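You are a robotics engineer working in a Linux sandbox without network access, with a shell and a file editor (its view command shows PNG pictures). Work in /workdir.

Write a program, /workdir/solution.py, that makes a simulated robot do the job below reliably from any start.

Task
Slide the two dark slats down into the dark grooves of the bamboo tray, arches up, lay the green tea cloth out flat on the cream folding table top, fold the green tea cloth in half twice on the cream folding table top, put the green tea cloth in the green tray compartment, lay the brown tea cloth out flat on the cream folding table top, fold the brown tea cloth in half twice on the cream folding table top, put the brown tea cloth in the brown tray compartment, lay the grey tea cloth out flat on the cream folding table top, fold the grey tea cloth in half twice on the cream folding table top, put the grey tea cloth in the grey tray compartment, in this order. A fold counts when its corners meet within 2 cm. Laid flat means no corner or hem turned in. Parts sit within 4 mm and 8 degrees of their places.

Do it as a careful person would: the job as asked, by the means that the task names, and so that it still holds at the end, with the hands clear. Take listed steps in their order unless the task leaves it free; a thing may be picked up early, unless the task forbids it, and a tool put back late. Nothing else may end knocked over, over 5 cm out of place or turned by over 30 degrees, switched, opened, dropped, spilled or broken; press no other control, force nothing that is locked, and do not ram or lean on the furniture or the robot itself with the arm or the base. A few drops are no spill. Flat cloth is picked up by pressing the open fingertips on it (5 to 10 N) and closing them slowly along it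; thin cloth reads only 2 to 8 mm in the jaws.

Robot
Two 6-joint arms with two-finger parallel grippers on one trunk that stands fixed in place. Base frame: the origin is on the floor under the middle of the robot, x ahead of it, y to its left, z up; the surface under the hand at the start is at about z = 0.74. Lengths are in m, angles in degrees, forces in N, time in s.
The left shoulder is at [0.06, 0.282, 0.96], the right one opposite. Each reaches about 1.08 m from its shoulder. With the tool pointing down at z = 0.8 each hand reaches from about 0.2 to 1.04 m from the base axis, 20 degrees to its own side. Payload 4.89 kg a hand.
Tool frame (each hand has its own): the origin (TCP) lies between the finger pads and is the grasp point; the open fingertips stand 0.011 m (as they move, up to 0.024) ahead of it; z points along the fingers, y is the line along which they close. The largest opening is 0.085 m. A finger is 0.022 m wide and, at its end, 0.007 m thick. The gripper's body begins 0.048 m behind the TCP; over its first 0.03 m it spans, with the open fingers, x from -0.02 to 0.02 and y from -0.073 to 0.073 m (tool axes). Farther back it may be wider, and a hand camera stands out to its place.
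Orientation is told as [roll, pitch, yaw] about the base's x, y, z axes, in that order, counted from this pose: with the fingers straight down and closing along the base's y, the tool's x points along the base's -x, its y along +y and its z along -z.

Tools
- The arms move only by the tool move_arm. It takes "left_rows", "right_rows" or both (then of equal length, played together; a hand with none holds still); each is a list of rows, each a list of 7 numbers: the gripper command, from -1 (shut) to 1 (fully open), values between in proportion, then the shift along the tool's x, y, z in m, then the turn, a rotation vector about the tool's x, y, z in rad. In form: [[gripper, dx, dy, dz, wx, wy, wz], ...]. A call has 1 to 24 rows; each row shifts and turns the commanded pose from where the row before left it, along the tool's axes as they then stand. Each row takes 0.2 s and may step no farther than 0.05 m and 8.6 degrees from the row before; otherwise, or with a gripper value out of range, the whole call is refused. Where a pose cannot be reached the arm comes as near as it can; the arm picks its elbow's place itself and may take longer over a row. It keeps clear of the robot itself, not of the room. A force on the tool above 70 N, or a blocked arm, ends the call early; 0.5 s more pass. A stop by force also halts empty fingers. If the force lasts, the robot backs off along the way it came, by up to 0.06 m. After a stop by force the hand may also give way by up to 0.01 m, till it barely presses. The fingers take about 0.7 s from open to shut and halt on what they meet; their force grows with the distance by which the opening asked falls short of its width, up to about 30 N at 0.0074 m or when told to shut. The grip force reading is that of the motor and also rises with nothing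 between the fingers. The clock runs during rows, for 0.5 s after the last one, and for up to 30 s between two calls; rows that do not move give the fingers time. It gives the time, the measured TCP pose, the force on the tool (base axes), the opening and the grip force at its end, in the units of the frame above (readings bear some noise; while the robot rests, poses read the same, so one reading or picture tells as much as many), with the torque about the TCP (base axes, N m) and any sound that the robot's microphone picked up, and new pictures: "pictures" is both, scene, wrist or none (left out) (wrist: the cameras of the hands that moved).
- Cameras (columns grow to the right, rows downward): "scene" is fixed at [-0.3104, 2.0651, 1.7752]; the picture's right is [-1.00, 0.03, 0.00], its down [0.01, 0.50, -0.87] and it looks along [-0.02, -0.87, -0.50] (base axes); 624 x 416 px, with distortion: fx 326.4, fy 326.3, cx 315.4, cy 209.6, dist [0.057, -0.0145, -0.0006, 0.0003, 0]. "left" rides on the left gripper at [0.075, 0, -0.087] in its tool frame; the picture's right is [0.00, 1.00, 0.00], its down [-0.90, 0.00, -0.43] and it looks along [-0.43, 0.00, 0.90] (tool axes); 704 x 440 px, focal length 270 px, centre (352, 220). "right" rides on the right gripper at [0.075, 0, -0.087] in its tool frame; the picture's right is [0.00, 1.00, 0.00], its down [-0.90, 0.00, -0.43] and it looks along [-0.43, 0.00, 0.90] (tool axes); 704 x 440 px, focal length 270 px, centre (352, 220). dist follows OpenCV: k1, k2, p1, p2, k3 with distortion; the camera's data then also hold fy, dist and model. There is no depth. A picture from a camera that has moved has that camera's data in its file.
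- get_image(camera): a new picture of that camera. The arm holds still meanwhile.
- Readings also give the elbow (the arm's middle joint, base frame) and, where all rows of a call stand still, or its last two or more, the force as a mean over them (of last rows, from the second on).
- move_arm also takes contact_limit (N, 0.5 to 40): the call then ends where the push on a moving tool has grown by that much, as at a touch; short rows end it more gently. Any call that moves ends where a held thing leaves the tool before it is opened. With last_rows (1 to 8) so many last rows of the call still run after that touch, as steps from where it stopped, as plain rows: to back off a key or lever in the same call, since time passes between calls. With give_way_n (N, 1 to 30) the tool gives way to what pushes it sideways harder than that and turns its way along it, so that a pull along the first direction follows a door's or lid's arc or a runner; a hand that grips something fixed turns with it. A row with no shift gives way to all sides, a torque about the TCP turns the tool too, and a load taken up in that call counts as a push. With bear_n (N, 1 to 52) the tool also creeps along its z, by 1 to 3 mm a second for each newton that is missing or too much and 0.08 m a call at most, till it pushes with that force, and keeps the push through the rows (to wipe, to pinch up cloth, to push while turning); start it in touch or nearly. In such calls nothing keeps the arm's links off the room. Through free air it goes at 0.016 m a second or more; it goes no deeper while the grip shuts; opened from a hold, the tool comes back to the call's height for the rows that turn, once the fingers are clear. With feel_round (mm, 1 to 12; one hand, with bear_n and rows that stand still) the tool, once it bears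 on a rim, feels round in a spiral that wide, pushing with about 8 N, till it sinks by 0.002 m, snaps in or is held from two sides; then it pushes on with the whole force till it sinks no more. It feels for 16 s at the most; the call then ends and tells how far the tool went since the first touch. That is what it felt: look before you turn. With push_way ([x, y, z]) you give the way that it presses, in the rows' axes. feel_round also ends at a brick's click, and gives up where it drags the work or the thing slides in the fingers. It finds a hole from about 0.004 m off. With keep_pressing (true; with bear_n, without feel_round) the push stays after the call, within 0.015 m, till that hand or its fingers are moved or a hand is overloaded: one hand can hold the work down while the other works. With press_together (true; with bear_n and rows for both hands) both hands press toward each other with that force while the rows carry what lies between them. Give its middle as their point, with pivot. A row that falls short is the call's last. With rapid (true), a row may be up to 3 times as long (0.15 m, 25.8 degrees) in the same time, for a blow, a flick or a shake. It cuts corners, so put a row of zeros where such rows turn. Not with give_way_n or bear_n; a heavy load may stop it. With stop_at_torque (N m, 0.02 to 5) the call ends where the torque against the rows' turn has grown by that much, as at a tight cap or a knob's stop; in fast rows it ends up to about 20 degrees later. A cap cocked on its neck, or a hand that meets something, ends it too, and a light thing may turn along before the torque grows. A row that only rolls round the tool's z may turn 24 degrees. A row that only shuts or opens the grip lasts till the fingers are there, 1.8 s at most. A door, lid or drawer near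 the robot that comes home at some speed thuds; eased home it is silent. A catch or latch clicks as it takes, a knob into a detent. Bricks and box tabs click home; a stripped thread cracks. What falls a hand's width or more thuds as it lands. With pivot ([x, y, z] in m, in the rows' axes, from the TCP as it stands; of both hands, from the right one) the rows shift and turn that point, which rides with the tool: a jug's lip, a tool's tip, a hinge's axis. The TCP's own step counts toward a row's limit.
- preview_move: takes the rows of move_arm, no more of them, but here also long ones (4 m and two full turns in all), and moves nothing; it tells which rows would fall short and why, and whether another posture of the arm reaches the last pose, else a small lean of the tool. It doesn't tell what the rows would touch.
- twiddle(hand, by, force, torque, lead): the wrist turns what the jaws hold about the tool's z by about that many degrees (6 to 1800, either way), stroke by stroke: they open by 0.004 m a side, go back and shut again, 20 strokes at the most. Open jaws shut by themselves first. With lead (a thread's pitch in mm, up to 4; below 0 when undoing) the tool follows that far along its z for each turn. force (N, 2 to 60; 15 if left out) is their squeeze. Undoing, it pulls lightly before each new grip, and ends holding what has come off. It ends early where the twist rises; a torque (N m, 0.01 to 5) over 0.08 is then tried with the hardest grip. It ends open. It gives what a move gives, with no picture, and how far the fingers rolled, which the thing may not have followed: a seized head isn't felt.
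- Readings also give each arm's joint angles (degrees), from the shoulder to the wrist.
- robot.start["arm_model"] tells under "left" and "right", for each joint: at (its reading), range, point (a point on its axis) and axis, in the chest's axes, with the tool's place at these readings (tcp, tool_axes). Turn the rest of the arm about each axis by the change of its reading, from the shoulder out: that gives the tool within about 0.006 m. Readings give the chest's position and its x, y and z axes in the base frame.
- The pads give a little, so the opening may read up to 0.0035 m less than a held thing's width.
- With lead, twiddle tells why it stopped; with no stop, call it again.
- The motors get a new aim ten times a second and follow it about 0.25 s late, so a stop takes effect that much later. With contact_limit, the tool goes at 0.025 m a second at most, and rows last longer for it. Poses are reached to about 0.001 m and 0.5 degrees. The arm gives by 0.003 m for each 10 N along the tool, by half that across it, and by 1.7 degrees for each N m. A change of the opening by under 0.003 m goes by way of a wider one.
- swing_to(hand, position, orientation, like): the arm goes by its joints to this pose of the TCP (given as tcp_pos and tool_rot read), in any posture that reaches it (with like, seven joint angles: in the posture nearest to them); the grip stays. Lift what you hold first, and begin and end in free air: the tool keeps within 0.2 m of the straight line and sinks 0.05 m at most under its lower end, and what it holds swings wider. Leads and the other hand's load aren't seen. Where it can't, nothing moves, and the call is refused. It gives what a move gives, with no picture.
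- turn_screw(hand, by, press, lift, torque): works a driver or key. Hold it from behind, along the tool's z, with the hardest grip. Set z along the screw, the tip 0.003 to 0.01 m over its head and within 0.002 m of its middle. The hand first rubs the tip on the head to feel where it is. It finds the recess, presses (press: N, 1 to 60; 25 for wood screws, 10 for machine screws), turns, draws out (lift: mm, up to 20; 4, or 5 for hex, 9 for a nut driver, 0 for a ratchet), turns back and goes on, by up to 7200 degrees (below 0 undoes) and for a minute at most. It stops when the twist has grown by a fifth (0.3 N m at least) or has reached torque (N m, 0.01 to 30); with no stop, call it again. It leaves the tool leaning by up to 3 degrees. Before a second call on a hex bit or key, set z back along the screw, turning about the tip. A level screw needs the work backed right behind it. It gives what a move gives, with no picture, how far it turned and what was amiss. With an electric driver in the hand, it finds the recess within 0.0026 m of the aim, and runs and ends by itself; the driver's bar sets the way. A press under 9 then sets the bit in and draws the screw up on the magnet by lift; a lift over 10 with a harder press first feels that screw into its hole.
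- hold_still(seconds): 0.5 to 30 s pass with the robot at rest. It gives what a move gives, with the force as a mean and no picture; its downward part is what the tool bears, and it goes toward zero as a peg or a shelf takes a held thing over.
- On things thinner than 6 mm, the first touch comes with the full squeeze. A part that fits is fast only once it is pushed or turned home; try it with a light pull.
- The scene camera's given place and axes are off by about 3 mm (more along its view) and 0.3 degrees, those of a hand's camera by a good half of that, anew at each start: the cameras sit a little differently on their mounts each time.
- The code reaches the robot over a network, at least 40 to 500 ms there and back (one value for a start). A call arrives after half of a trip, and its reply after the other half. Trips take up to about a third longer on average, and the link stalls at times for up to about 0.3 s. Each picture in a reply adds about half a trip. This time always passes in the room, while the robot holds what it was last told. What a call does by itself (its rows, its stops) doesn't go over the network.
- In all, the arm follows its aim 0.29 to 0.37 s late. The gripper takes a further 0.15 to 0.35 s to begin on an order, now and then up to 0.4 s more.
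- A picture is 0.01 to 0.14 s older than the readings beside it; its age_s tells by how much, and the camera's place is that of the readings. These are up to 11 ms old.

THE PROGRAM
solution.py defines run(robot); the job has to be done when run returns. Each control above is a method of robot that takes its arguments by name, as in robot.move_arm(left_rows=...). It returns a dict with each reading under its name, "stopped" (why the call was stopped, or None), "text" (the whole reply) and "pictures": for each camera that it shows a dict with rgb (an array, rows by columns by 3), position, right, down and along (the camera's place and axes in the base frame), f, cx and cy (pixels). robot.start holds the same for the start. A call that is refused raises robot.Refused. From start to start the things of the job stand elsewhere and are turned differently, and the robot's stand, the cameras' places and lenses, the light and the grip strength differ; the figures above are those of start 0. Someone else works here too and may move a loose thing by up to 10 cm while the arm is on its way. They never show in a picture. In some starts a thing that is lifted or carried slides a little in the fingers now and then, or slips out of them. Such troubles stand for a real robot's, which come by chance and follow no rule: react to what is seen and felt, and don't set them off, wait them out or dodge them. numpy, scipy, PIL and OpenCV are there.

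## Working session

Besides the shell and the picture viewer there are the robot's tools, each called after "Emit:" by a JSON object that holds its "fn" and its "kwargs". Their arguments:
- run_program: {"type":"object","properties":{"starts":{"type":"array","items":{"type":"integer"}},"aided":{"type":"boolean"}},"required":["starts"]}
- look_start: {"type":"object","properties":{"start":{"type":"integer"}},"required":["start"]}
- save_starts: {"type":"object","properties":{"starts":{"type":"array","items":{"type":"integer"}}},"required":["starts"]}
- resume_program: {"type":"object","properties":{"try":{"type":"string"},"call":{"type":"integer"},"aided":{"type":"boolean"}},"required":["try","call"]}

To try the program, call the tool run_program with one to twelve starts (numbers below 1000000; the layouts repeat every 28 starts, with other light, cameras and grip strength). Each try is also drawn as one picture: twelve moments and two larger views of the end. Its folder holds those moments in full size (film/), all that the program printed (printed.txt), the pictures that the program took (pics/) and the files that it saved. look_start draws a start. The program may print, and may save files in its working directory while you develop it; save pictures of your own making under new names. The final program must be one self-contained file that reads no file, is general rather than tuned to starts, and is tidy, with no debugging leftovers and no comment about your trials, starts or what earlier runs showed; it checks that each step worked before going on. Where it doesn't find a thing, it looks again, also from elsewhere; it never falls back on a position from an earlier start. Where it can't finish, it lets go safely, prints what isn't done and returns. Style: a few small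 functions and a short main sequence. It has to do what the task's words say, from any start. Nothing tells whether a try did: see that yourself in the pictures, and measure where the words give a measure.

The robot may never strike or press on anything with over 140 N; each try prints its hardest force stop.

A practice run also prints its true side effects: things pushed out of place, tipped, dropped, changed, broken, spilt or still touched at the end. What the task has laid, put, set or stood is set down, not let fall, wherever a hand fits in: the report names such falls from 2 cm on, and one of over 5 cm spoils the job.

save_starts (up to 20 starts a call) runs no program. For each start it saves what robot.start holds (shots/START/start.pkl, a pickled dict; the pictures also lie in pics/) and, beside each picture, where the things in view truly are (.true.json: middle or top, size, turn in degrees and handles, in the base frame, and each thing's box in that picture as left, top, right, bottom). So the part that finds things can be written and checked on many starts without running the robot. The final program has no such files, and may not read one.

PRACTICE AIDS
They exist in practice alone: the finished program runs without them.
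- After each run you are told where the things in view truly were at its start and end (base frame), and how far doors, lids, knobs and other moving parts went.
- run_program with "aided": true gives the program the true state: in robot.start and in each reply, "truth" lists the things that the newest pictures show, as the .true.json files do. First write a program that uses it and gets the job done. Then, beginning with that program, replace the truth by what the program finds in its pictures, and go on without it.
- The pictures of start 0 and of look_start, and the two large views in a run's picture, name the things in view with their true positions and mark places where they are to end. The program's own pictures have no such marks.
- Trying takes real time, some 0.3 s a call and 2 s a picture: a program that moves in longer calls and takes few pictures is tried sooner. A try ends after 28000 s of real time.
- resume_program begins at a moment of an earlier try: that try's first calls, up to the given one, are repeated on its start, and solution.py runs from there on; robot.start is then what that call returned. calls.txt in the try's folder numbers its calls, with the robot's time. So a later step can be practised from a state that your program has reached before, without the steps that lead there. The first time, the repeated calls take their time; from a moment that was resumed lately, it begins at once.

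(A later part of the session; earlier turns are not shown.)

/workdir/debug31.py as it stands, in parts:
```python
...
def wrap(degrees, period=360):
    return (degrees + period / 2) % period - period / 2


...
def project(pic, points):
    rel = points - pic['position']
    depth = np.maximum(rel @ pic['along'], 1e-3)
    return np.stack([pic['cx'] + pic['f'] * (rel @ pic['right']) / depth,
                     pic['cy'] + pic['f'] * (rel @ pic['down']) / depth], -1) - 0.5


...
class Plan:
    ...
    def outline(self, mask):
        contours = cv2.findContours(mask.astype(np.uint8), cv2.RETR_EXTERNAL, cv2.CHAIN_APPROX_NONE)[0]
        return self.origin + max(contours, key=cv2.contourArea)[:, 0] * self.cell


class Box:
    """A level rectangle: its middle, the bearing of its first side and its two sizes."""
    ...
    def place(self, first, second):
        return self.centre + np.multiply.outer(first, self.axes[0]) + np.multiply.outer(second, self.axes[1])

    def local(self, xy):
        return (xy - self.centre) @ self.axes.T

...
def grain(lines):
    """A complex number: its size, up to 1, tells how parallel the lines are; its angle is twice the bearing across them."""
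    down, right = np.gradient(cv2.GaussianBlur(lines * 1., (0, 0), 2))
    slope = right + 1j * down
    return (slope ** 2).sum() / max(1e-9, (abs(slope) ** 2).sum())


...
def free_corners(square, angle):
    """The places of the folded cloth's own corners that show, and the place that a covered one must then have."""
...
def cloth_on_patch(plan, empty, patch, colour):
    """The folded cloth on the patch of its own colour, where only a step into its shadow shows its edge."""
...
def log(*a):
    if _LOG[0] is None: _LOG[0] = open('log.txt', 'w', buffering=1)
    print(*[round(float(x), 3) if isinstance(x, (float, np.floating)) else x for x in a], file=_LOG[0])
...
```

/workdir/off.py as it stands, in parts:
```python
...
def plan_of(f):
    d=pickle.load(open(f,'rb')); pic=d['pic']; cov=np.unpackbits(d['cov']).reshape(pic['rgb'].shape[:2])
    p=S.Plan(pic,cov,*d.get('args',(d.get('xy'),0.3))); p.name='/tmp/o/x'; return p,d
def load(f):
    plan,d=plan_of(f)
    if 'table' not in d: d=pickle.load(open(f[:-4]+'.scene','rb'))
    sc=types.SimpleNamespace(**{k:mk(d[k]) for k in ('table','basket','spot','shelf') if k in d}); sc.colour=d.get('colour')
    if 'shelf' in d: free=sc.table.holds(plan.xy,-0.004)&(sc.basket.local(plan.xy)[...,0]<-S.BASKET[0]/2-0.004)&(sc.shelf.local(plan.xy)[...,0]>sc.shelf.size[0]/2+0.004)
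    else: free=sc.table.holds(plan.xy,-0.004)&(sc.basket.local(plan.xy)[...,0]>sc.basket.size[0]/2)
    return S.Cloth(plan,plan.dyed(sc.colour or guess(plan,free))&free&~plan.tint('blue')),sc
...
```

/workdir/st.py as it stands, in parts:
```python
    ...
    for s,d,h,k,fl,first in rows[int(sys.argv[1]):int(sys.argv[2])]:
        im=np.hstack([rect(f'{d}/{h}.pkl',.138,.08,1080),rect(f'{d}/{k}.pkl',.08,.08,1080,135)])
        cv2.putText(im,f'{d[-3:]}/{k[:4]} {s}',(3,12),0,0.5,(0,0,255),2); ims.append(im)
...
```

```bash
cd /workdir; for d in runs/032_*; do echo == $d; grep -E "VAR|FLAT|SPREAD|clamp|corners|BELOW|intray|STOP|ROOM|PLACED|2026" $d/log.txt | cut -c1-170; done; rm -f v/a.jpg; python3 v31.py 032 280 0 12
```

```text
== runs/032_start365
Tue Dec 22 17:35:12 2026
VAR 8 ('green', 'brown', 'grey')
  #25 t32 n11 2.1/5s R 0.636 -0.229 h0.054 y46 l0 e[ 0  1 10] w4.8 STOP row 7 (right hand): the force on the tool changed by as much as was asked; the commanded 
  #78 t114 n2 1.1/8s R 0.618 0.185 h0.019 y46 l0 e[  0   0 -12] w0.0 STOP row 2 (right hand): the held thing left the tool; the commanded pose is now the measured 
  #102 t170 n24 2.0/17s L 0.628 0.341 h0.257 y-42 l0 e[-66 -66   1] w8.5 F[-1.8 -1.7  0.2] R 0.483 0.190 h0.258 y-43 l0 e[3 0 2] w2.8 F[1.5 1.5 0.3] STOP row 7 (right han
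  #112 t193 n2 1.2/11s R 0.801 0.190 h0.022 y66 l12 e[ 0  1 -6] w2.4 L 0.641 0.241 h0.022 y66 l0 e[ 0  0 -5] w0.2 STOP row 2 (left hand): the held thing left the tool; th
  #118 t207 n24 1.2/9s L 0.597 0.310 h0.256 y-52 l0 e[-80 -80   0] w3.0 R 0.480 0.191 h0.254 y-52 l0 w2.4 F[2.4 2.3 0.1] STOP row 3 (left hand): the force on the tool cha
  #119 t209 n3 1.4/8s R 0.414 0.253 h0.249 y-52 l0 w2.4 L 0.528 0.370 h0.249 y-52 l0 e[ 1  3 -1] w3.0 ROOM -0.013
  #120 t213 n20 4.7/31s R 0.649 0.020 h0.006 y-52 l0 w2.4 L 0.762 0.137 h0.006 y-52 l0 w3.0 F[ 0.3 -0.3  4.5] ROOM -0.013
  #136 t246 n24 1.3/11s L 0.598 0.309 h0.252 y-48 l1 e[-82 -84  -4] w2.6 R 0.480 0.192 h0.250 y-48 l1 e[ 1  2 -6] w2.2 F[2.3 1.5 0.5] STOP row 3 (left hand): the force on
  #137 t248 n3 1.5/10s R 0.414 0.254 h0.250 y-48 l0 w2.2 L 0.528 0.365 h0.252 y-48 l0 w2.6 ROOM -0.014
  #138 t252 n20 4.8/28s R 0.650 0.020 h0.006 y-48 l0 w2.2 L 0.763 0.133 h0.007 y-48 l0 w2.6 ROOM -0.014
  #154 t285 n24 1.4/7s L 0.798 0.125 h0.256 y-44 l0 e[-78 -76   0] w2.2 F[-1.1 -1.8 -0.9] R 0.674 -0.001 h0.256 y-44 l0 w2.4 STOP row 4 (right hand): the force on the too
  #171 t322 n20 4.7/25s L 0.581 0.293 h0.256 y-48 l0 w3.0 R 0.477 0.188 h0.256 y-48 l0 e[-2 -3  0] w1.8 ROOM -0.008
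  #172 t323 n24 1.5/6s L 0.587 0.299 h0.256 y-48 l0 e[-79 -80   0] w3.0 F[-1.7 -1.4 -0.4] R 0.478 0.189 h0.256 y-48 l0 w1.8 F[1.7 1.3 0.4] ROOM -0.005 STOP row 4 (left ha
  #173 t325 n3 1.5/6s R 0.415 0.253 h0.248 y-48 l0 w1.8 L 0.519 0.358 h0.248 y-48 l0 w3.0 ROOM -0.021
  #174 t330 n20 4.7/19s R 0.651 0.021 h0.006 y-48 l0 w1.8 F[-1.1  0.   5.1] L 0.754 0.126 h0.006 y-48 l0 w3.0 ROOM -0.021
Tue Dec 22 17:59:05 2026
== runs/032_start376
Tue Dec 22 17:33:56 2026
VAR 8 ('green', 'brown', 'grey')
  #24 t36 n11 2.5/5s R 0.674 -0.252 h0.052 y45 l0 e[1 0 8] w4.8 STOP row 8 (right hand): the force on the tool changed by as much as was asked; the commanded 
  #49 t80 n11 2.4/5s R 0.559 -0.133 h0.053 y46 l0 e[0 1 9] w4.6 STOP row 8 (right hand): the force on the tool changed by as much as was asked; the commanded 
  #97 t183 n24 1.9/12s L 0.675 0.314 h0.255 y-41 l0 e[-71 -73  -1] w2.4 F[-1.8 -1.8 -0.4] R 0.527 0.168 h0.255 y-41 l1 w2.2 F[ 1.3  1.8 -0.7] STOP row 6 (right hand): the
  #107 t208 n2 1.3/11s R 0.830 0.172 h0.022 y75 l21 e[-2 -1 -8] w3.1 L 0.676 0.205 h0.021 y75 l0 e[-1  1 -6] w0.0 STOP row 2 (left hand): the held thing left the tool; th
  #113 t224 n24 1.7/12s L 0.642 0.283 h0.256 y-49 l0 e[-76 -77   0] w2.8 R 0.525 0.167 h0.258 y-49 l0 w3.1 F[ 1.5  2.2 -0.5] STOP row 4 (left hand): the force on the tool
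  #114 t226 n3 1.5/10s R 0.461 0.230 h0.250 y-49 l0 w3.1 L 0.574 0.343 h0.252 y-49 l0 w2.8 ROOM -0.009
  #115 t231 n20 5.0/36s R 0.694 -0.002 h0.005 y-49 l0 w3.1 L 0.808 0.109 h0.004 y-49 l0 w2.8 ROOM -0.009
  #129 t260 n2 1.6/10s R 0.794 0.180 h0.024 y46 l9 e[-2  1 -4] w0.0 L 0.670 0.290 h0.024 y46 l0 e[ 0  0 -3] w1.3 STOP row 2 (right hand): the held thing left the tool; th
  #139 t284 n24 2.0/10s L 0.654 0.294 h0.255 y-47 l0 e[-71 -72  -1] w1.3 F[-2.2 -0.6  0. ] R 0.525 0.169 h0.254 y-46 l0 w2.8 F[1.5 1.4 0.3] STOP row 6 (right hand): the f
  #157 t326 n24 2.0/10s L 0.847 0.100 h0.256 y-44 l1 e[-72 -72   0] w2.0 R 0.722 -0.025 h0.258 y-43 l0 w1.8 STOP row 6 (right hand): the force on the tool changed by as m
Tue Dec 22 17:56:44 2026
== runs/032_start394
Tue Dec 22 17:36:29 2026
VAR 0 ('brown', 'grey', 'green')
  #25 t36 n11 2.3/5s R 0.668 -0.266 h0.053 y46 l0 e[1 0 9] w4.9 STOP row 8 (right hand): the force on the tool changed by as much as was asked; the commanded 
  #98 t169 n24 2.0/18s L 0.643 0.288 h0.256 y-44 l0 e[-68 -67   0] w7.5 F[-1.4 -1.3 -0.7] R 0.512 0.152 h0.257 y-44 l0 w2.6 F[1.7 1.4 0.2] STOP row 7 (left hand): the for
  #116 t213 n24 1.7/14s L 0.636 0.279 h0.256 y-47 l0 e[-75 -76   0] w2.8 F[-2.1 -1.8  0.3] R 0.510 0.153 h0.257 y-47 l0 w2.0 STOP row 5 (right hand): the force on the too
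FLAT 226.6
k022_left SPREAD 45 0.26 15
corners 18.887 -0.092
clamp {'right': 2.0, 'left': 6.2}
BELOW left k024_below [ -0.729 -13.434]
BELOW right k025_below [-24.766 -10.567]
k026_left SPREAD -65 0.14 16
clamp {'right': 3.8}
k029_right intray 129.56 0.0
k029_right SPREAD 231 0.13 20
PLACED 342.7
Tue Dec 22 17:59:18 2026
== runs/032_start410
Tue Dec 22 17:33:51 2026
VAR 0 ('brown', 'grey', 'green')
  #21 t28 n11 2.5/6s R 0.674 -0.252 h0.052 y45 l0 e[0 0 8] w4.8 STOP row 10 (right hand): the force on the tool changed by as much as was asked; the commanded
  #94 t153 n24 2.6/16s L 0.685 0.324 h0.257 y-42 l0 e[-58 -57   1] w2.4 F[-2.7 -0.8 -0.3] R 0.526 0.170 h0.256 y-43 l0 e[0 4 0] w2.8 F[ 1.2  1.6 -0.2] STOP row 10 (right 
  #110 t190 n24 1.6/13s L 0.644 0.284 h0.255 y-49 l0 e[-74 -73  -1] w3.0 F[-2.  -0.7 -0.3] R 0.526 0.168 h0.256 y-49 l0 w2.4 STOP row 5 (right hand): the force on the too
  #111 t192 n3 1.3/10s R 0.462 0.230 h0.250 y-49 l0 w2.4 L 0.575 0.342 h0.252 y-49 l0 w3.0 ROOM -0.008
  #112 t196 n20 4.7/44s R 0.693 -0.004 h0.008 y-49 l0 e[-2 -1  3] w2.4 L 0.808 0.110 h0.004 y-49 l0 w3.0 ROOM -0.008
  #128 t228 n24 1.8/11s L 0.656 0.293 h0.256 y-46 l0 e[-69 -71   0] w2.2 R 0.527 0.168 h0.255 y-47 l0 w2.6 F[ 3.   1.1 -0.8] STOP row 6 (right hand): the force on the too
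FLAT 252.7
k024_left SPREAD 46 0.25 4
corners 18.905 0.137
clamp {'right': 2.1, 'left': 1.9}
BELOW left k026_below [-5.664  2.815]
BELOW right k027_below [-6.369  2.106]
k028_left SPREAD -50 0.13 13
clamp {'right': 4.4}
k031_right intray 131.613 0.0
k031_right SPREAD 225 0.14 21
PLACED 360.3
Tue Dec 22 17:59:00 2026
== runs/032_start425
Tue Dec 22 17:33:57 2026
VAR 8 ('brown', 'grey', 'green')
  #24 t35 n11 2.4/5s R 0.743 -0.265 h0.053 y45 l0 e[0 0 9] w4.8 STOP row 8 (right hand): the force on the tool changed by as much as was asked; the commanded 
  #98 t174 n24 2.2/14s L 0.733 0.305 h0.255 y-44 l0 e[-66 -66  -1] w4.4 R 0.586 0.159 h0.255 y-44 l0 w4.4 STOP row 7 (right hand): the force on the tool changed by as muc
  #109 t205 n20 4.9/59s L 0.691 0.263 h0.257 y-51 l0 w1.8 R 0.586 0.157 h0.255 y-51 l0 w1.1 ROOM -0.003
  #110 t206 n24 1.5/18s L 0.695 0.267 h0.256 y-50 l0 e[-79 -79   0] w1.8 F[-2.3 -2.  -0.5] R 0.587 0.158 h0.255 y-50 l0 w1.1 F[1.1 1.7 0.6] STOP row 4 (left hand): the fo
  #111 t208 n8 1.4/13s R 0.586 0.070 h0.217 y-22 l0 e[ -2 217  87] w1.1 F[-1.4  5.   2.3] STOP row 4 (left hand): the held thing left the tool; the commanded pose is now 
  #135 t268 n24 2.7/19s L 0.725 0.295 h0.257 y-49 l0 e[-57 -58   1] w4.1 F[-1.3 -2.   0.7] R 0.589 0.159 h0.255 y-49 l0 w2.9 F[ 2.   1.7 -0.4] STOP row 10 (right hand): t
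  #153 t311 n24 1.8/9s L 0.909 0.089 h0.257 y-43 l10 e[-74 -76   1] w2.4 F[-0.9 -2.5  0.1] R 0.783 -0.035 h0.255 y-44 l0 w2.8 STOP row 5 (right hand): the force on the to
Tue Dec 22 17:57:55 2026
== runs/032_start434
Tue Dec 22 17:33:55 2026
VAR 8 ('brown', 'grey', 'green')
  #23 t36 n11 2.6/6s R 0.674 -0.182 h0.052 y45 l0 e[1 0 8] w4.9 STOP row 9 (right hand): the force on the tool changed by as much as was asked; the commanded 
  #96 t181 n16 4.1/31s L 0.641 0.354 h0.257 y-47 l0 w3.3 R 0.522 0.235 h0.256 y-47 l0 w3.0 ROOM -0.002
  #97 t183 n24 2.1/14s L 0.653 0.367 h0.257 y-47 l0 e[-71 -71   1] w3.3 F[-1.9 -1.  -0.3] R 0.523 0.236 h0.256 y-47 l0 w3.8 F[ 1.7  2.1 -0.7] STOP row 6 (right hand): the
  #98 t185 n3 1.7/10s R 0.457 0.300 h0.249 y-47 l0 w3.3 L 0.584 0.425 h0.249 y-47 l0 w3.3 ROOM -0.007
  #99 t190 n20 5.0/41s R 0.691 0.065 h0.004 y-47 l0 w3.9 F[1.6 1.2 1.6] L 0.819 0.191 h0.005 y-47 l0 w3.3 F[-1.7 -1.9  4.5] ROOM -0.007
  #108 t214 n20 5.2/46s L 0.634 0.346 h0.256 y-49 l0 w2.5 R 0.522 0.235 h0.255 y-49 l0 w2.4 ROOM -0.009
  #109 t216 n24 1.7/16s L 0.641 0.353 h0.255 y-49 l0 e[-77 -79  -1] w2.5 R 0.523 0.236 h0.256 y-49 l0 w2.4 F[ 1.3  2.2 -0.4] ROOM -0.005 STOP row 4 (right hand): the forc
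  #110 t218 n3 1.6/13s R 0.458 0.299 h0.248 y-49 l0 w2.4 L 0.572 0.412 h0.250 y-49 l0 w2.5 ROOM -0.022
  #111 t223 n20 5.0/39s R 0.691 0.065 h0.008 y-49 l0 e[-1 -2  3] w2.4 F[-0.9 -0.1  6.7] L 0.803 0.179 h0.006 y-49 l0 w2.5 ROOM -0.022
  #128 t261 n20 5.1/34s L 0.636 0.350 h0.256 y-49 l0 w2.2 R 0.522 0.235 h0.255 y-49 l0 w2.5 ROOM -0.005
  #129 t263 n24 1.4/8s L 0.638 0.353 h0.256 y-49 l0 e[-83 -82   0] w2.2 F[-1.2 -1.8  0.5] R 0.523 0.236 h0.255 y-49 l0 w2.5 F[1.5 2.  0. ] ROOM -0.002 STOP row 3 (left ha
  #130 t264 n3 1.6/9s R 0.459 0.299 h0.250 y-49 l0 w2.5 L 0.569 0.408 h0.251 y-49 l0 w2.2 ROOM -0.023
  #131 t269 n20 5.0/28s R 0.690 0.067 h0.006 y-49 l0 w2.5 L 0.803 0.178 h0.004 y-49 l0 w2.2 ROOM -0.023
FLAT 276.6
k023_left SPREAD 46 0.25 6
corners 19.993 2.613
  #155 t325 n12 3.5/7s R 0.569 0.342 h0.023 y56 l54 e[-3  1 -1] w66.0 L 0.642 0.408 h0.021 y-135 l50 w66.5 ROOM -0.001
clamp {'right': 0.2, 'left': 2.4}
Tue Dec 22 17:56:08 2026
== runs/032_start455
Tue Dec 22 17:36:28 2026
VAR 0 ('grey', 'green', 'brown')
  #47 t78 n11 2.9/7s R 0.575 -0.164 h0.052 y45 l0 e[1 0 8] w4.8 STOP row 10 (right hand): the force on the tool changed by as much as was asked; the commanded
  #97 t183 n24 2.7/25s L 0.688 0.261 h0.256 y-135 l0 e[-62 -63   0] w2.9 R 0.553 0.128 h0.255 y45 l0 e[ 1  3 -1] w2.0 STOP row 9 (left hand): the force on the tool change
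  #115 t228 n24 1.6/10s L 0.670 0.243 h0.255 y-46 l0 e[-80 -81  -1] w2.0 R 0.553 0.126 h0.255 y-47 l0 w2.4 F[ 1.2  1.7 -0.4] STOP row 3 (right hand): the force on the too
  #116 t229 n3 1.5/10s R 0.487 0.190 h0.250 y-47 l0 w2.4 L 0.600 0.300 h0.251 y-47 l0 w2.0 ROOM -0.001
  #117 t234 n20 5.0/29s R 0.723 -0.044 h0.005 y-47 l0 w2.4 L 0.833 0.067 h0.005 y-47 l0 w2.0 ROOM -0.001
  #133 t270 n3 1.5/9s R 0.489 0.187 h0.244 y-46 l0 e[ 0 -2 -6] w1.8 L 0.600 0.302 h0.246 y-46 l0 e[ 1  1 -4] w2.3 ROOM -0.000
  #134 t275 n20 5.0/27s R 0.725 -0.048 h0.003 y-46 l0 e[ 3 -4 -2] w1.8 F[ 0.7 -0.9  4. ] L 0.833 0.067 h0.002 y-46 l0 e[ 0 -1 -3] w2.3 F[0.6 0.1 2.3] ROOM -0.000
FLAT 282.7
k024_left SPREAD 44 0.26 14
corners 18.584 2.831
clamp {'right': 2.4, 'left': 2.6}
BELOW left k026_below [-8.494 -2.802]
BELOW right k027_below [-9.864 11.345]
k028_left SPREAD -34 0.13 17
clamp {'right': 4.2}
k031_right intray 123.132 0.0
k031_right SPREAD 230 0.13 23
PLACED 409.2
Tue Dec 22 18:01:22 2026
== runs/032_start468
Tue Dec 22 17:36:24 2026
VAR 0 ('grey', 'green', 'brown')
  #25 t38 n11 2.4/7s R 0.626 -0.211 h0.055 y46 l0 e[ 1  1 11] w4.8 STOP row 8 (right hand): the force on the tool changed by as much as was asked; the commanded 
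  #98 t181 n24 3.4/38s L 0.831 0.153 h0.255 y-45 l1 e[-47 -50  -1] w4.4 F[-1.9 -1.  -0.3] R 0.679 0.001 h0.257 y-46 l0 w2.2 F[ 1.8  1.8 -0.3] STOP row 13 (right hand): th
  #110 t212 n24 1.9/16s L 0.816 0.141 h0.250 y-134 l0 e[-73 -73  -6] w2.4 R 0.680 0.001 h0.257 y46 l0 w2.1 STOP row 5 (right hand): the force on the tool changed by as mu
  #128 t254 n24 1.7/10s L 0.607 0.318 h0.255 y-44 l0 e[-76 -78  -1] w2.2 F[-1.8 -1.4 -0.2] R 0.485 0.192 h0.258 y-45 l0 w2.5 STOP row 5 (left hand): the force on the tool
  #129 t256 n3 1.5/8s R 0.416 0.254 h0.249 y-45 l0 w2.5 L 0.536 0.375 h0.254 y-45 l0 e[1 1 4] w2.2 ROOM -0.008
  #130 t261 n20 4.9/26s R 0.656 0.023 h0.007 y-45 l0 w2.5 L 0.771 0.143 h0.004 y-45 l0 w2.2 ROOM -0.008
FLAT 268.2
k022_left SPREAD 44 0.26 18
corners 16.444 2.518
clamp {'right': 2.4, 'left': 2.9}
BELOW left k024_below [0. 0.]
BELOW right k025_below [-1.353  7.083]
k026_left SPREAD -44 0.12 4
clamp {'right': 4.1}
k029_right intray 126.713 0.0
k029_right SPREAD 226 0.13 16
PLACED 390.9
Tue Dec 22 18:00:57 2026
== runs/032_start479
Tue Dec 22 17:36:32 2026
VAR 8 ('grey', 'green', 'brown')
  #47 t68 n11 2.4/5s R 0.570 -0.167 h0.053 y46 l0 e[0 0 9] w4.4 STOP row 8 (right hand): the force on the tool changed by as much as was asked; the commanded 
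  #97 t159 n24 2.0/20s L 0.862 0.115 h0.256 y-43 l1 e[-68 -70   0] w4.0 F[-1.8 -1.3  0.1] R 0.711 -0.041 h0.257 y-43 l0 w2.2 F[ 1.7  0.9 -0.7] STOP row 7 (right hand): th
  #118 t209 n2 1.3/9s R 0.733 0.058 h0.024 y35 l0 e[-1  0 -4] w1.0 L 0.629 0.196 h0.023 y34 l1 e[-1  0 -5] w1.9 STOP row 2 (right hand): the held thing left the tool; the
  #124 t223 n24 2.5/15s L 0.852 0.104 h0.256 y-47 l2 e[-60 -63   0] w1.9 R 0.711 -0.038 h0.256 y-47 l0 e[1 3 0] w2.4 F[ 1.9  1.8 -0.7] STOP row 9 (right hand): the force 
  #133 t244 n14 3.6/18s R 0.730 0.144 h0.002 y23 l0 w2.4 F[ 1.1 -1.5  6.9] L 0.683 0.264 h0.002 y23 l0 w2.5 F[-0.1  1.4  6. ] ROOM -0.011
  #134 t246 n2 1.8/9s R 0.729 0.145 h0.024 y23 l0 e[-1  0 -4] w1.5 L 0.683 0.264 h0.024 y23 l0 e[ 0  0 -3] w2.5 ROOM -0.011
  #135 t250 n16 4.0/22s L 0.602 0.244 h0.256 y-42 l0 w2.5 R 0.513 0.150 h0.256 y-42 l0 w1.5 ROOM -0.013
  #136 t252 n24 2.1/12s L 0.619 0.261 h0.255 y-42 l0 e[-66 -67  -1] w2.5 F[-1.5 -1.5  0.1] R 0.513 0.151 h0.256 y-42 l0 w1.5 ROOM -0.007 STOP row 7 (left hand): the force
  #137 t253 n3 1.4/6s R 0.448 0.213 h0.250 y-42 l0 w1.5 L 0.549 0.318 h0.251 y-42 l0 w2.5 ROOM -0.013
  #138 t258 n20 4.8/24s R 0.685 -0.018 h0.005 y-42 l0 w1.5 L 0.786 0.087 h0.006 y-42 l0 w2.4 ROOM -0.013
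  #154 t291 n24 1.8/10s L 0.637 0.278 h0.257 y-44 l0 e[-74 -77   1] w2.2 F[-1.3 -1.7 -0.7] R 0.515 0.153 h0.257 y-44 l0 w2.4 STOP row 5 (left hand): the force on the tool
FLAT 303.9
k025_left SPREAD 46 0.25 11
corners 17.43 1.25
clamp {'right': 2.0, 'left': 2.2}
BELOW left k027_below [ -3.105 -21.174]
BELOW right k028_below [-14.252  -8.3  ]
k029_left SPREAD -50 0.14 24
clamp {'right': 3.3}
k032_right intray 97.727 64.798
k032_right SPREAD 225 0.15 127
k032_right SPREAD 225 0.15 245
PLACED 416.1
Tue Dec 22 18:02:14 2026
== runs/032_start500
Tue Dec 22 17:35:14 2026
VAR 8 ('grey', 'green', 'brown')
  #93 t184 n24 1.6/11s L 0.602 0.311 h0.255 y-44 l0 e[-81 -82  -1] w2.1 R 0.488 0.194 h0.256 y-44 l0 w1.9 F[2.  1.5 0.7] STOP row 3 (right hand): the force on the tool ch
  #94 t186 n3 1.6/11s R 0.422 0.255 h0.250 y-44 l0 w1.9 L 0.532 0.366 h0.251 y-44 l0 w2.1 ROOM -0.016
  #95 t191 n20 5.1/36s R 0.657 0.023 h0.005 y-44 l0 w1.9 L 0.767 0.134 h0.007 y-44 l0 w2.1 ROOM -0.016
FLAT 198.7
k019_left SPREAD 45 0.25 8
corners 19.499 2.298
clamp {'right': 2.5, 'left': 2.5}
BELOW left k021_below [ -5.029 -10.569]
BELOW right k022_below [-9.952 -6.997]
k023_left SPREAD -46 0.13 8
clamp {'right': 4.1}
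k026_right intray 117.163 0.0
k026_right SPREAD 237 0.13 19
PLACED 330.6
Tue Dec 22 17:56:42 2026
== runs/032_start515
Tue Dec 22 17:35:12 2026
VAR 0 ('green', 'brown', 'grey')
  #21 t28 n11 2.4/5s R 0.649 -0.229 h0.053 y45 l0 e[-1  0  9] w5.0 STOP row 9 (right hand): the force on the tool changed by as much as was asked; the commanded 
  #92 t155 n24 2.2/14s L 0.648 0.360 h0.255 y-44 l0 e[-66 -63  -1] w2.0 F[-1.  -1.9 -0.4] R 0.490 0.202 h0.256 y-43 l0 w2.4 F[ 2.5  1.7 -0.3] STOP row 8 (right hand): the
  #107 t194 n20 4.9/46s L 0.604 0.313 h0.257 y-49 l0 w2.0 R 0.490 0.200 h0.257 y-49 l0 w2.0 ROOM -0.002
  #108 t196 n24 1.8/14s L 0.616 0.325 h0.257 y-49 l0 e[-70 -71   1] w2.0 R 0.491 0.201 h0.257 y-49 l0 w2.0 F[1.3 2.5 0.1] STOP row 6 (left hand): the force on the tool ch
  #109 t197 n3 1.5/11s R 0.426 0.266 h0.250 y-49 l0 w2.0 L 0.547 0.383 h0.251 y-49 l0 w2.0 ROOM -0.009
  #110 t203 n20 5.7/39s R 0.659 0.030 h0.005 y-49 l0 w2.0 L 0.779 0.149 h0.005 y-49 l0 w2.0 ROOM -0.009
FLAT 219.8
k022_left SPREAD 44 0.26 13
corners 16.138 -3.117
clamp {'right': 2.3, 'left': 2.9}
BELOW left k024_below [-6.335 -7.801]
BELOW right k025_below [-9.894 -1.451]
k026_left SPREAD -58 0.13 7
clamp {'right': 4.3}
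k029_right intray 95.169 0.0
k029_right SPREAD 243 0.13 12
k029_right SPREAD 243 0.13 245
PLACED 331.9
Tue Dec 22 17:58:05 2026
== runs/032_start525
Tue Dec 22 17:35:13 2026
VAR 0 ('green', 'brown', 'grey')
  #48 t86 n11 2.7/5s R 0.531 -0.119 h0.051 y45 l1 e[0 1 7] w5.0 STOP row 9 (right hand): the force on the tool changed by as much as was asked; the commanded 
  #98 t199 n24 2.4/23s L 0.640 0.357 h0.255 y-45 l0 e[-66 -67  -1] w2.8 F[-2.  -1.4  0. ] R 0.480 0.196 h0.256 y-45 l0 w2.7 F[ 1.9  1.2 -0.9] STOP row 7 (right hand): the
  #110 t233 n24 1.7/9s L 0.600 0.316 h0.254 y-49 l0 e[-82 -83  -2] w3.3 F[-1.6 -2.2  0.6] R 0.483 0.198 h0.256 y-49 l0 w2.1 F[1.6 2.5 0.2] STOP row 3 (left hand): the for
  #111 t235 n3 1.7/12s R 0.416 0.259 h0.250 y-49 l0 w2.1 L 0.529 0.372 h0.250 y-49 l0 w2.7 F[-2.2 -0.7 -0.6] ROOM -0.015
  #112 t240 n20 5.0/32s R 0.652 0.027 h0.005 y-49 l0 w2.1 L 0.763 0.140 h0.005 y-49 l0 w2.7 ROOM -0.015
  #128 t278 n24 1.6/7s L 0.607 0.321 h0.255 y-45 l0 e[-79 -82  -1] w2.7 F[-2.1 -2.1 -0.6] R 0.482 0.196 h0.256 y-46 l0 w3.2 F[ 1.4  2.2 -0.4] STOP row 4 (left hand): the 
  #129 t280 n3 1.7/8s R 0.418 0.259 h0.249 y-46 l0 w3.2 L 0.538 0.382 h0.252 y-46 l0 w2.7 ROOM -0.007
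  #130 t285 n20 5.1/29s R 0.652 0.025 h0.005 y-46 l0 e[ 0 -3  0] w3.2 L 0.771 0.148 h0.004 y-46 l0 w2.7 ROOM -0.007
FLAT 292.5
k023_left SPREAD 46 0.26 14
corners 24.264 -5.844
  #154 t344 n12 3.5/8s R 0.569 0.340 h0.025 y56 l54 e[-1 -3  1] w66.2 L 0.641 0.411 h0.022 y-135 l50 w65.7 ROOM -0.002
clamp {'right': 2.6, 'left': 2.1}
BELOW left k025_below [-14.855  -2.078]
BELOW right k026_below [-9.194 -0.68 ]
k027_left SPREAD -63 0.13 22
clamp {'right': 4.0}
k030_right intray 131.486 0.0
k030_right SPREAD 226 0.14 19
PLACED 423.1
Tue Dec 22 18:00:41 2026
```

View /workdir/v/a.jpg

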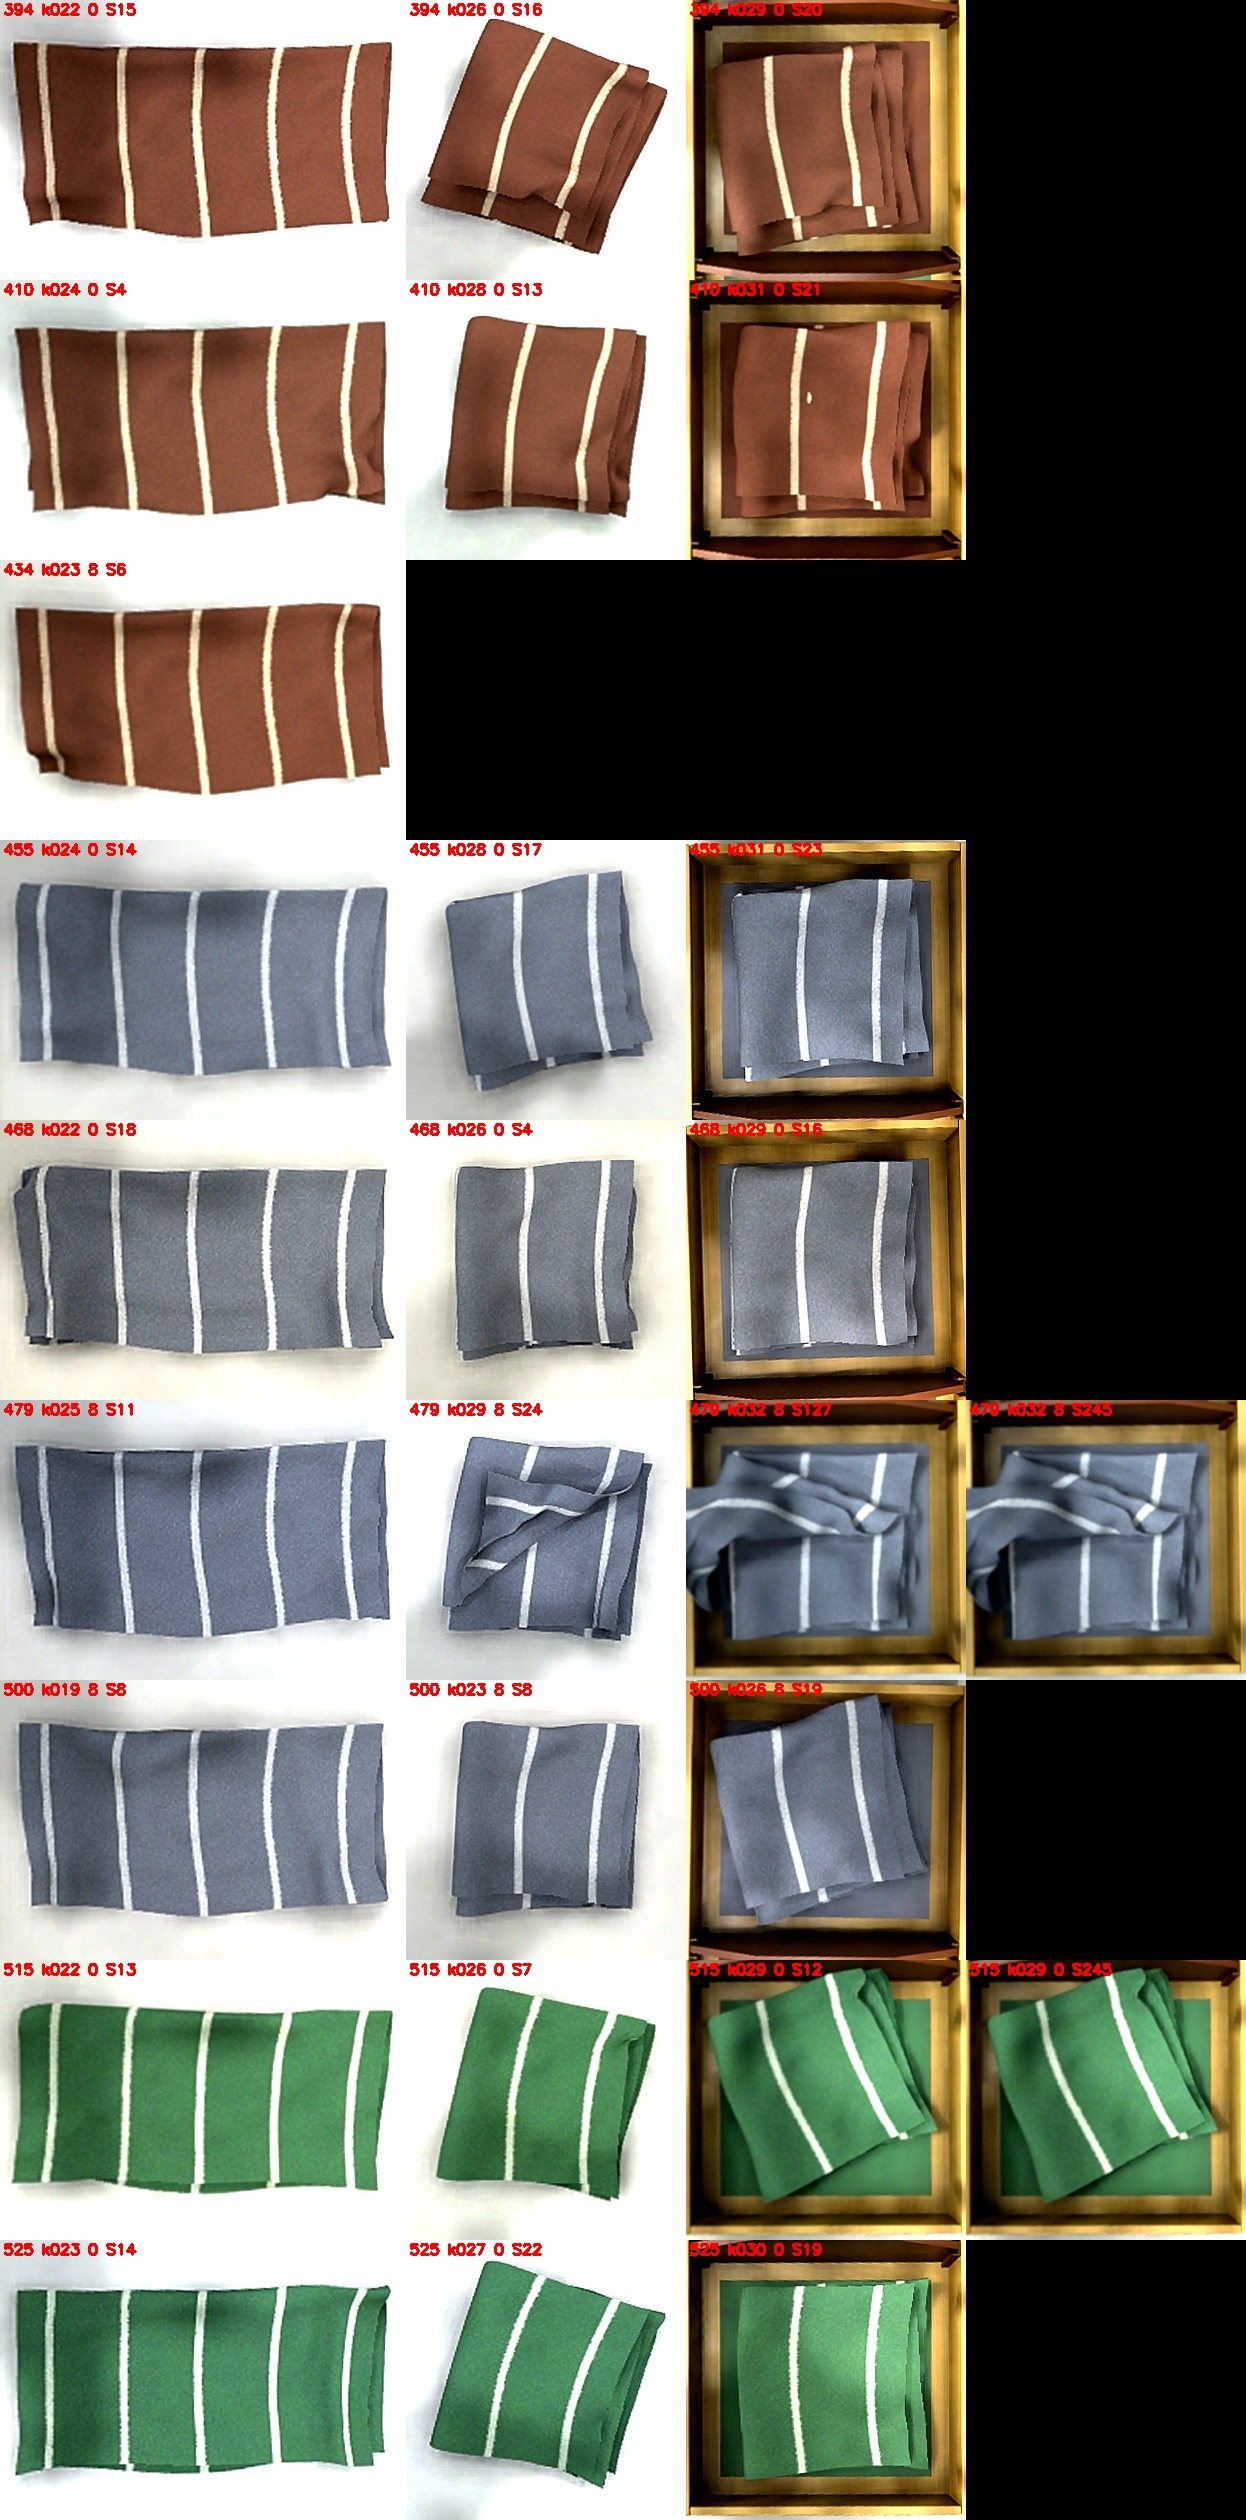

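```bash
cd /workdir; cat off.py | head -30; ls runs/032_start468 | head -80 | tr '\n' ' '; ls runs/032_start468/pics | tail -6; tail -5 runs/032_start468/calls.txt; grep -n "def look" -A16 dev/p1_view.py; grep -l atedge runs/031_*/log.txt | wc -l; sed -n '/^corners/,$p' runs/032_start434/log.txt | head -12 | cut -c1-200
```

```text
"""offline helpers"""
import sys,glob,pickle,types,numpy as np,cv2,time,os
sys.path.insert(0,'/workdir')
import debug31 as S
def mk(d): return S.Box(d['centre'],d['angle'],d['size'])
def plan_of(f):
    d=pickle.load(open(f,'rb')); pic=d['pic']; cov=np.unpackbits(d['cov']).reshape(pic['rgb'].shape[:2])
    p=S.Plan(pic,cov,*d.get('args',(d.get('xy'),0.3))); p.name='/tmp/o/x'; return p,d
def load(f):
    plan,d=plan_of(f)
    if 'table' not in d: d=pickle.load(open(f[:-4]+'.scene','rb'))
    sc=types.SimpleNamespace(**{k:mk(d[k]) for k in ('table','basket','spot','shelf') if k in d}); sc.colour=d.get('colour')
    if 'shelf' in d: free=sc.table.holds(plan.xy,-0.004)&(sc.basket.local(plan.xy)[...,0]<-S.BASKET[0]/2-0.004)&(sc.shelf.local(plan.xy)[...,0]>sc.shelf.size[0]/2+0.004)
    else: free=sc.table.holds(plan.xy,-0.004)&(sc.basket.local(plan.xy)[...,0]>sc.basket.size[0]/2)
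    return S.Cloth(plan,plan.dyed(sc.colour or guess(plan,free))&free&~plan.tint('blue')),sc
def guess(plan,free):
    m=S.blob((plan.dark>0.55)&free&plan.seen,3,3); h=np.median(plan.hue[m],0)
    return min(('green','brown','grey'),key=lambda c:np.linalg.norm(h-S.TINTS[c]))
def montage(w=250,cols=8,crop=None,out='/workdir/v/a.jpg'):
    from PIL import Image,ImageDraw
    fs=sorted(glob.glob('/tmp/o/*.jpg')); W=Image.new('RGB',(cols*w,(len(fs)+cols-1)//cols*w))
    for i,f in enumerate(fs):
        im=Image.open(f); im=(im.crop(crop) if crop else im).resize((w,w),Image.LANCZOS); ImageDraw.Draw(im).text((2,2),f[7:-4],fill=(255,255,0)); W.paste(im,(i%cols*w,i//cols*w))
    W.save(out,quality=88)
def fresh(): os.makedirs('/tmp/o',exist_ok=True); os.system('rm -f /tmp/o/*')
calls.txt film film.png k001_right.pkl k002_right.pkl k003_right.pkl k004_right.pkl k005_held.pkl k006_right.pkl k007_right.pkl k008_right.pkl k009_right.pkl k010_right.pkl k011_left.pkl k012_left.pkl k013_left.pkl k014_left.pkl k015_right.jpg k015_right.pkl k016_left.pkl k017_left.jpg k017_left.pkl k017_left.scene k018_left.jpg k018_left.pkl k018_left.scene k019_left.jpg k019_left.pkl k019_left.scene k020_left.jpg k020_left.pkl k020_left.scene k021_left.jpg k021_left.pkl k021_left.scene k022_left.jpg k022_left.pkl k022_left.scene k023_left.jpg k023_left.pkl k023_left.scene k024_below.pkl k025_below.pkl k026_left.jpg k026_left.pkl k026_left.scene k027_right.pkl k028_right.pkl k029_right.pkl log.txt pics printed.txt solution.py 204_right.json
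204_right.png
206_right.json
206_right.png
227_right.json
227_right.png
187 390.9 s move_arm
188 391.2 s get_image
189 392.9 s move_arm
190 394.4 s move_arm
191 395.9 s move_arm
148:def look(arms, hand, xy, height, yaw, half, level=0.002, cell=0.001, others=None):
149-    """The plan round xy, at that level over the table, from a camera that high."""
150-    arms.travel({**(others or {}), hand: viewpoint(hand, xy, height, yaw)}, {hand: OPEN})
151-    pic = arms.picture(hand)
152-    plan = Plan(pic, hidden(pic, arms, hand), xy, half, level, cell)
153-    plan.name = keep(hand, pic=pic, cov=np.packbits(hidden(pic, arms, hand)), args=(xy, half, level, cell), truth=arms.truth)  #dbg
154-    return plan
7
corners 19.993 2.613
  #154 t321 n9 3.3/3s R 0.550 0.370 h0.074 y56 l54 e[4 2 1] w66.0 L 0.616 0.435 h0.068 y-132 l50 w66.5
  #155 t325 n12 3.5/7s R 0.569 0.342 h0.023 y56 l54 e[-3  1 -1] w66.0 L 0.642 0.408 h0.021 y-135 l50 w66.5 ROOM -0.001
  #156 t328 n9 3.3/15s R 0.552 0.360 h0.007 y56 l54 e[-3  1  0] w0.2 L 0.625 0.425 h0.006 y-135 l50 w2.4
clamp {'right': 0.2, 'left': 2.4}
  #157 t330 n5 2.0/10s R 0.588 0.325 h0.038 y56 l54 w0.2 L 0.660 0.390 h0.037 y-136 l50 w2.4
  #158 t332 n4 1.8/9s R 0.588 0.325 h0.040 y56 l54 w34.7 L 0.660 0.390 h0.039 y-136 l50 w35.6
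  #159 t333 n2 1.4/5s L 0.660 0.390 h0.112 y-136 l50 w35.6 R 0.588 0.323 h0.109 y56 l54 w34.7
  #160 t336 n8 2.6/4s L 0.680 0.156 h0.338 y-135 l10 w85.1 R 0.522 -0.069 h0.134 y45 l0 e[-2  1  4] w34.7
k025_left area 0.426
flat? [0.211 0.115 0.209 0.109] [104.  90.  95. 102.] [0.127 0.216] 45.512
  #162 t338 n2 1.9/2s L 0.681 0.156 h0.337 y-135 l10 w85.1 R 0.522 -0.068 h0.197 y45 l0 e[ 0  0 -3] w34.7
```

```bash
cd /workdir; cp -r dev dev_bak21; cat > t32.py <<'E'
from off import *
import re
os.chdir('/tmp/o'); tiles=[]
for d in sorted(glob.glob('/workdir/runs/032_*')):
    L=open(d+'/log.txt').read(); m=re.search(r'(k\d+_right) intray',L)
    if not m or '479' in d: continue
    col=re.search(r"VAR \d \('(\w+)",L).group(1)
    plan,dd=plan_of(f'{d}/{m.group(1)}.pkl'); empty,_=plan_of(d+'/'+re.search(r'(k\d+_right) empty',L).group(1)+'.pkl')
    patch=S.Box(dd['args'][0],45,S.PAD)
    sq=S.cloth_on_patch(plan,empty,patch,col); c=S.free_corners(sq,225)
    B=S.Box(patch.centre,225,(1,1)); g=np.mgrid[-.09:.09:.0005,-.09:.09:.0005]; xy=B.place(g[1],-g[0])
    uv=S.project(plan.pic,np.c_[xy.reshape(-1,2),np.full(360*360,0.74+dd['args'][2])]).reshape(360,360,2).astype(np.float32)
    im=cv2.remap(plan.pic['rgb'],uv[...,0],uv[...,1],cv2.INTER_CUBIC).astype(float); im=np.ascontiguousarray(np.clip(im*230/np.percentile(im,97),0,255).astype(np.uint8)[...,::-1])
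    P=lambda p:tuple(int(v) for v in np.round(B.local(p)*[2000,-2000]+180))
    for p in sq.outline[::2]: cv2.circle(im,P(p),0,(0,255,255),1)
    for p in c[:-1]: cv2.circle(im,P(p),2,(255,0,255),1)
    cv2.circle(im,P(c[-1]),3,(0,0,255),2)
    cv2.putText(im,d[-3:]+' %.0f'%(1000*np.linalg.norm(c[:,None]-c,axis=2).max()),(3,15),0,.6,(0,0,255),2); tiles.append(im)
tiles.append(cv2.resize(cv2.imread('/workdir/runs/032_start434/k024_left.jpg'),(360,360)))
cv2.imwrite('/workdir/v/a.jpg',np.vstack([np.hstack(tiles[:4]),np.hstack(tiles[4:8])]))
for d in sorted(glob.glob('/workdir/runs/031_*')):
    for k in re.findall(r'(k\d+_left) atedge',open(d+'/log.txt').read()):
        c,sc=load(f'{d}/{k}.pkl'); print(d[-3:],round(S.wrap(np.degrees(np.angle(S.grain(c.stripes*(c.depth>0.012))))/2+45,180)),round(c.area*1e4),sc.spot.local(c.plan.xy[c.mask].mean(0)))
E
mkdir -p /tmp/o; rm -f v/a.jpg; python3 t32.py
```

```text
335 1 116 [-0.084  0.136]
336 5 121 [-0.086  0.142]
340 3 131 [-0.085  0.138]
341 4 115 [-0.083  0.138]
342 5 111 [-0.086  0.142]
343 4 127 [-0.086  0.138]
344 0 121 [-0.084  0.141]
```

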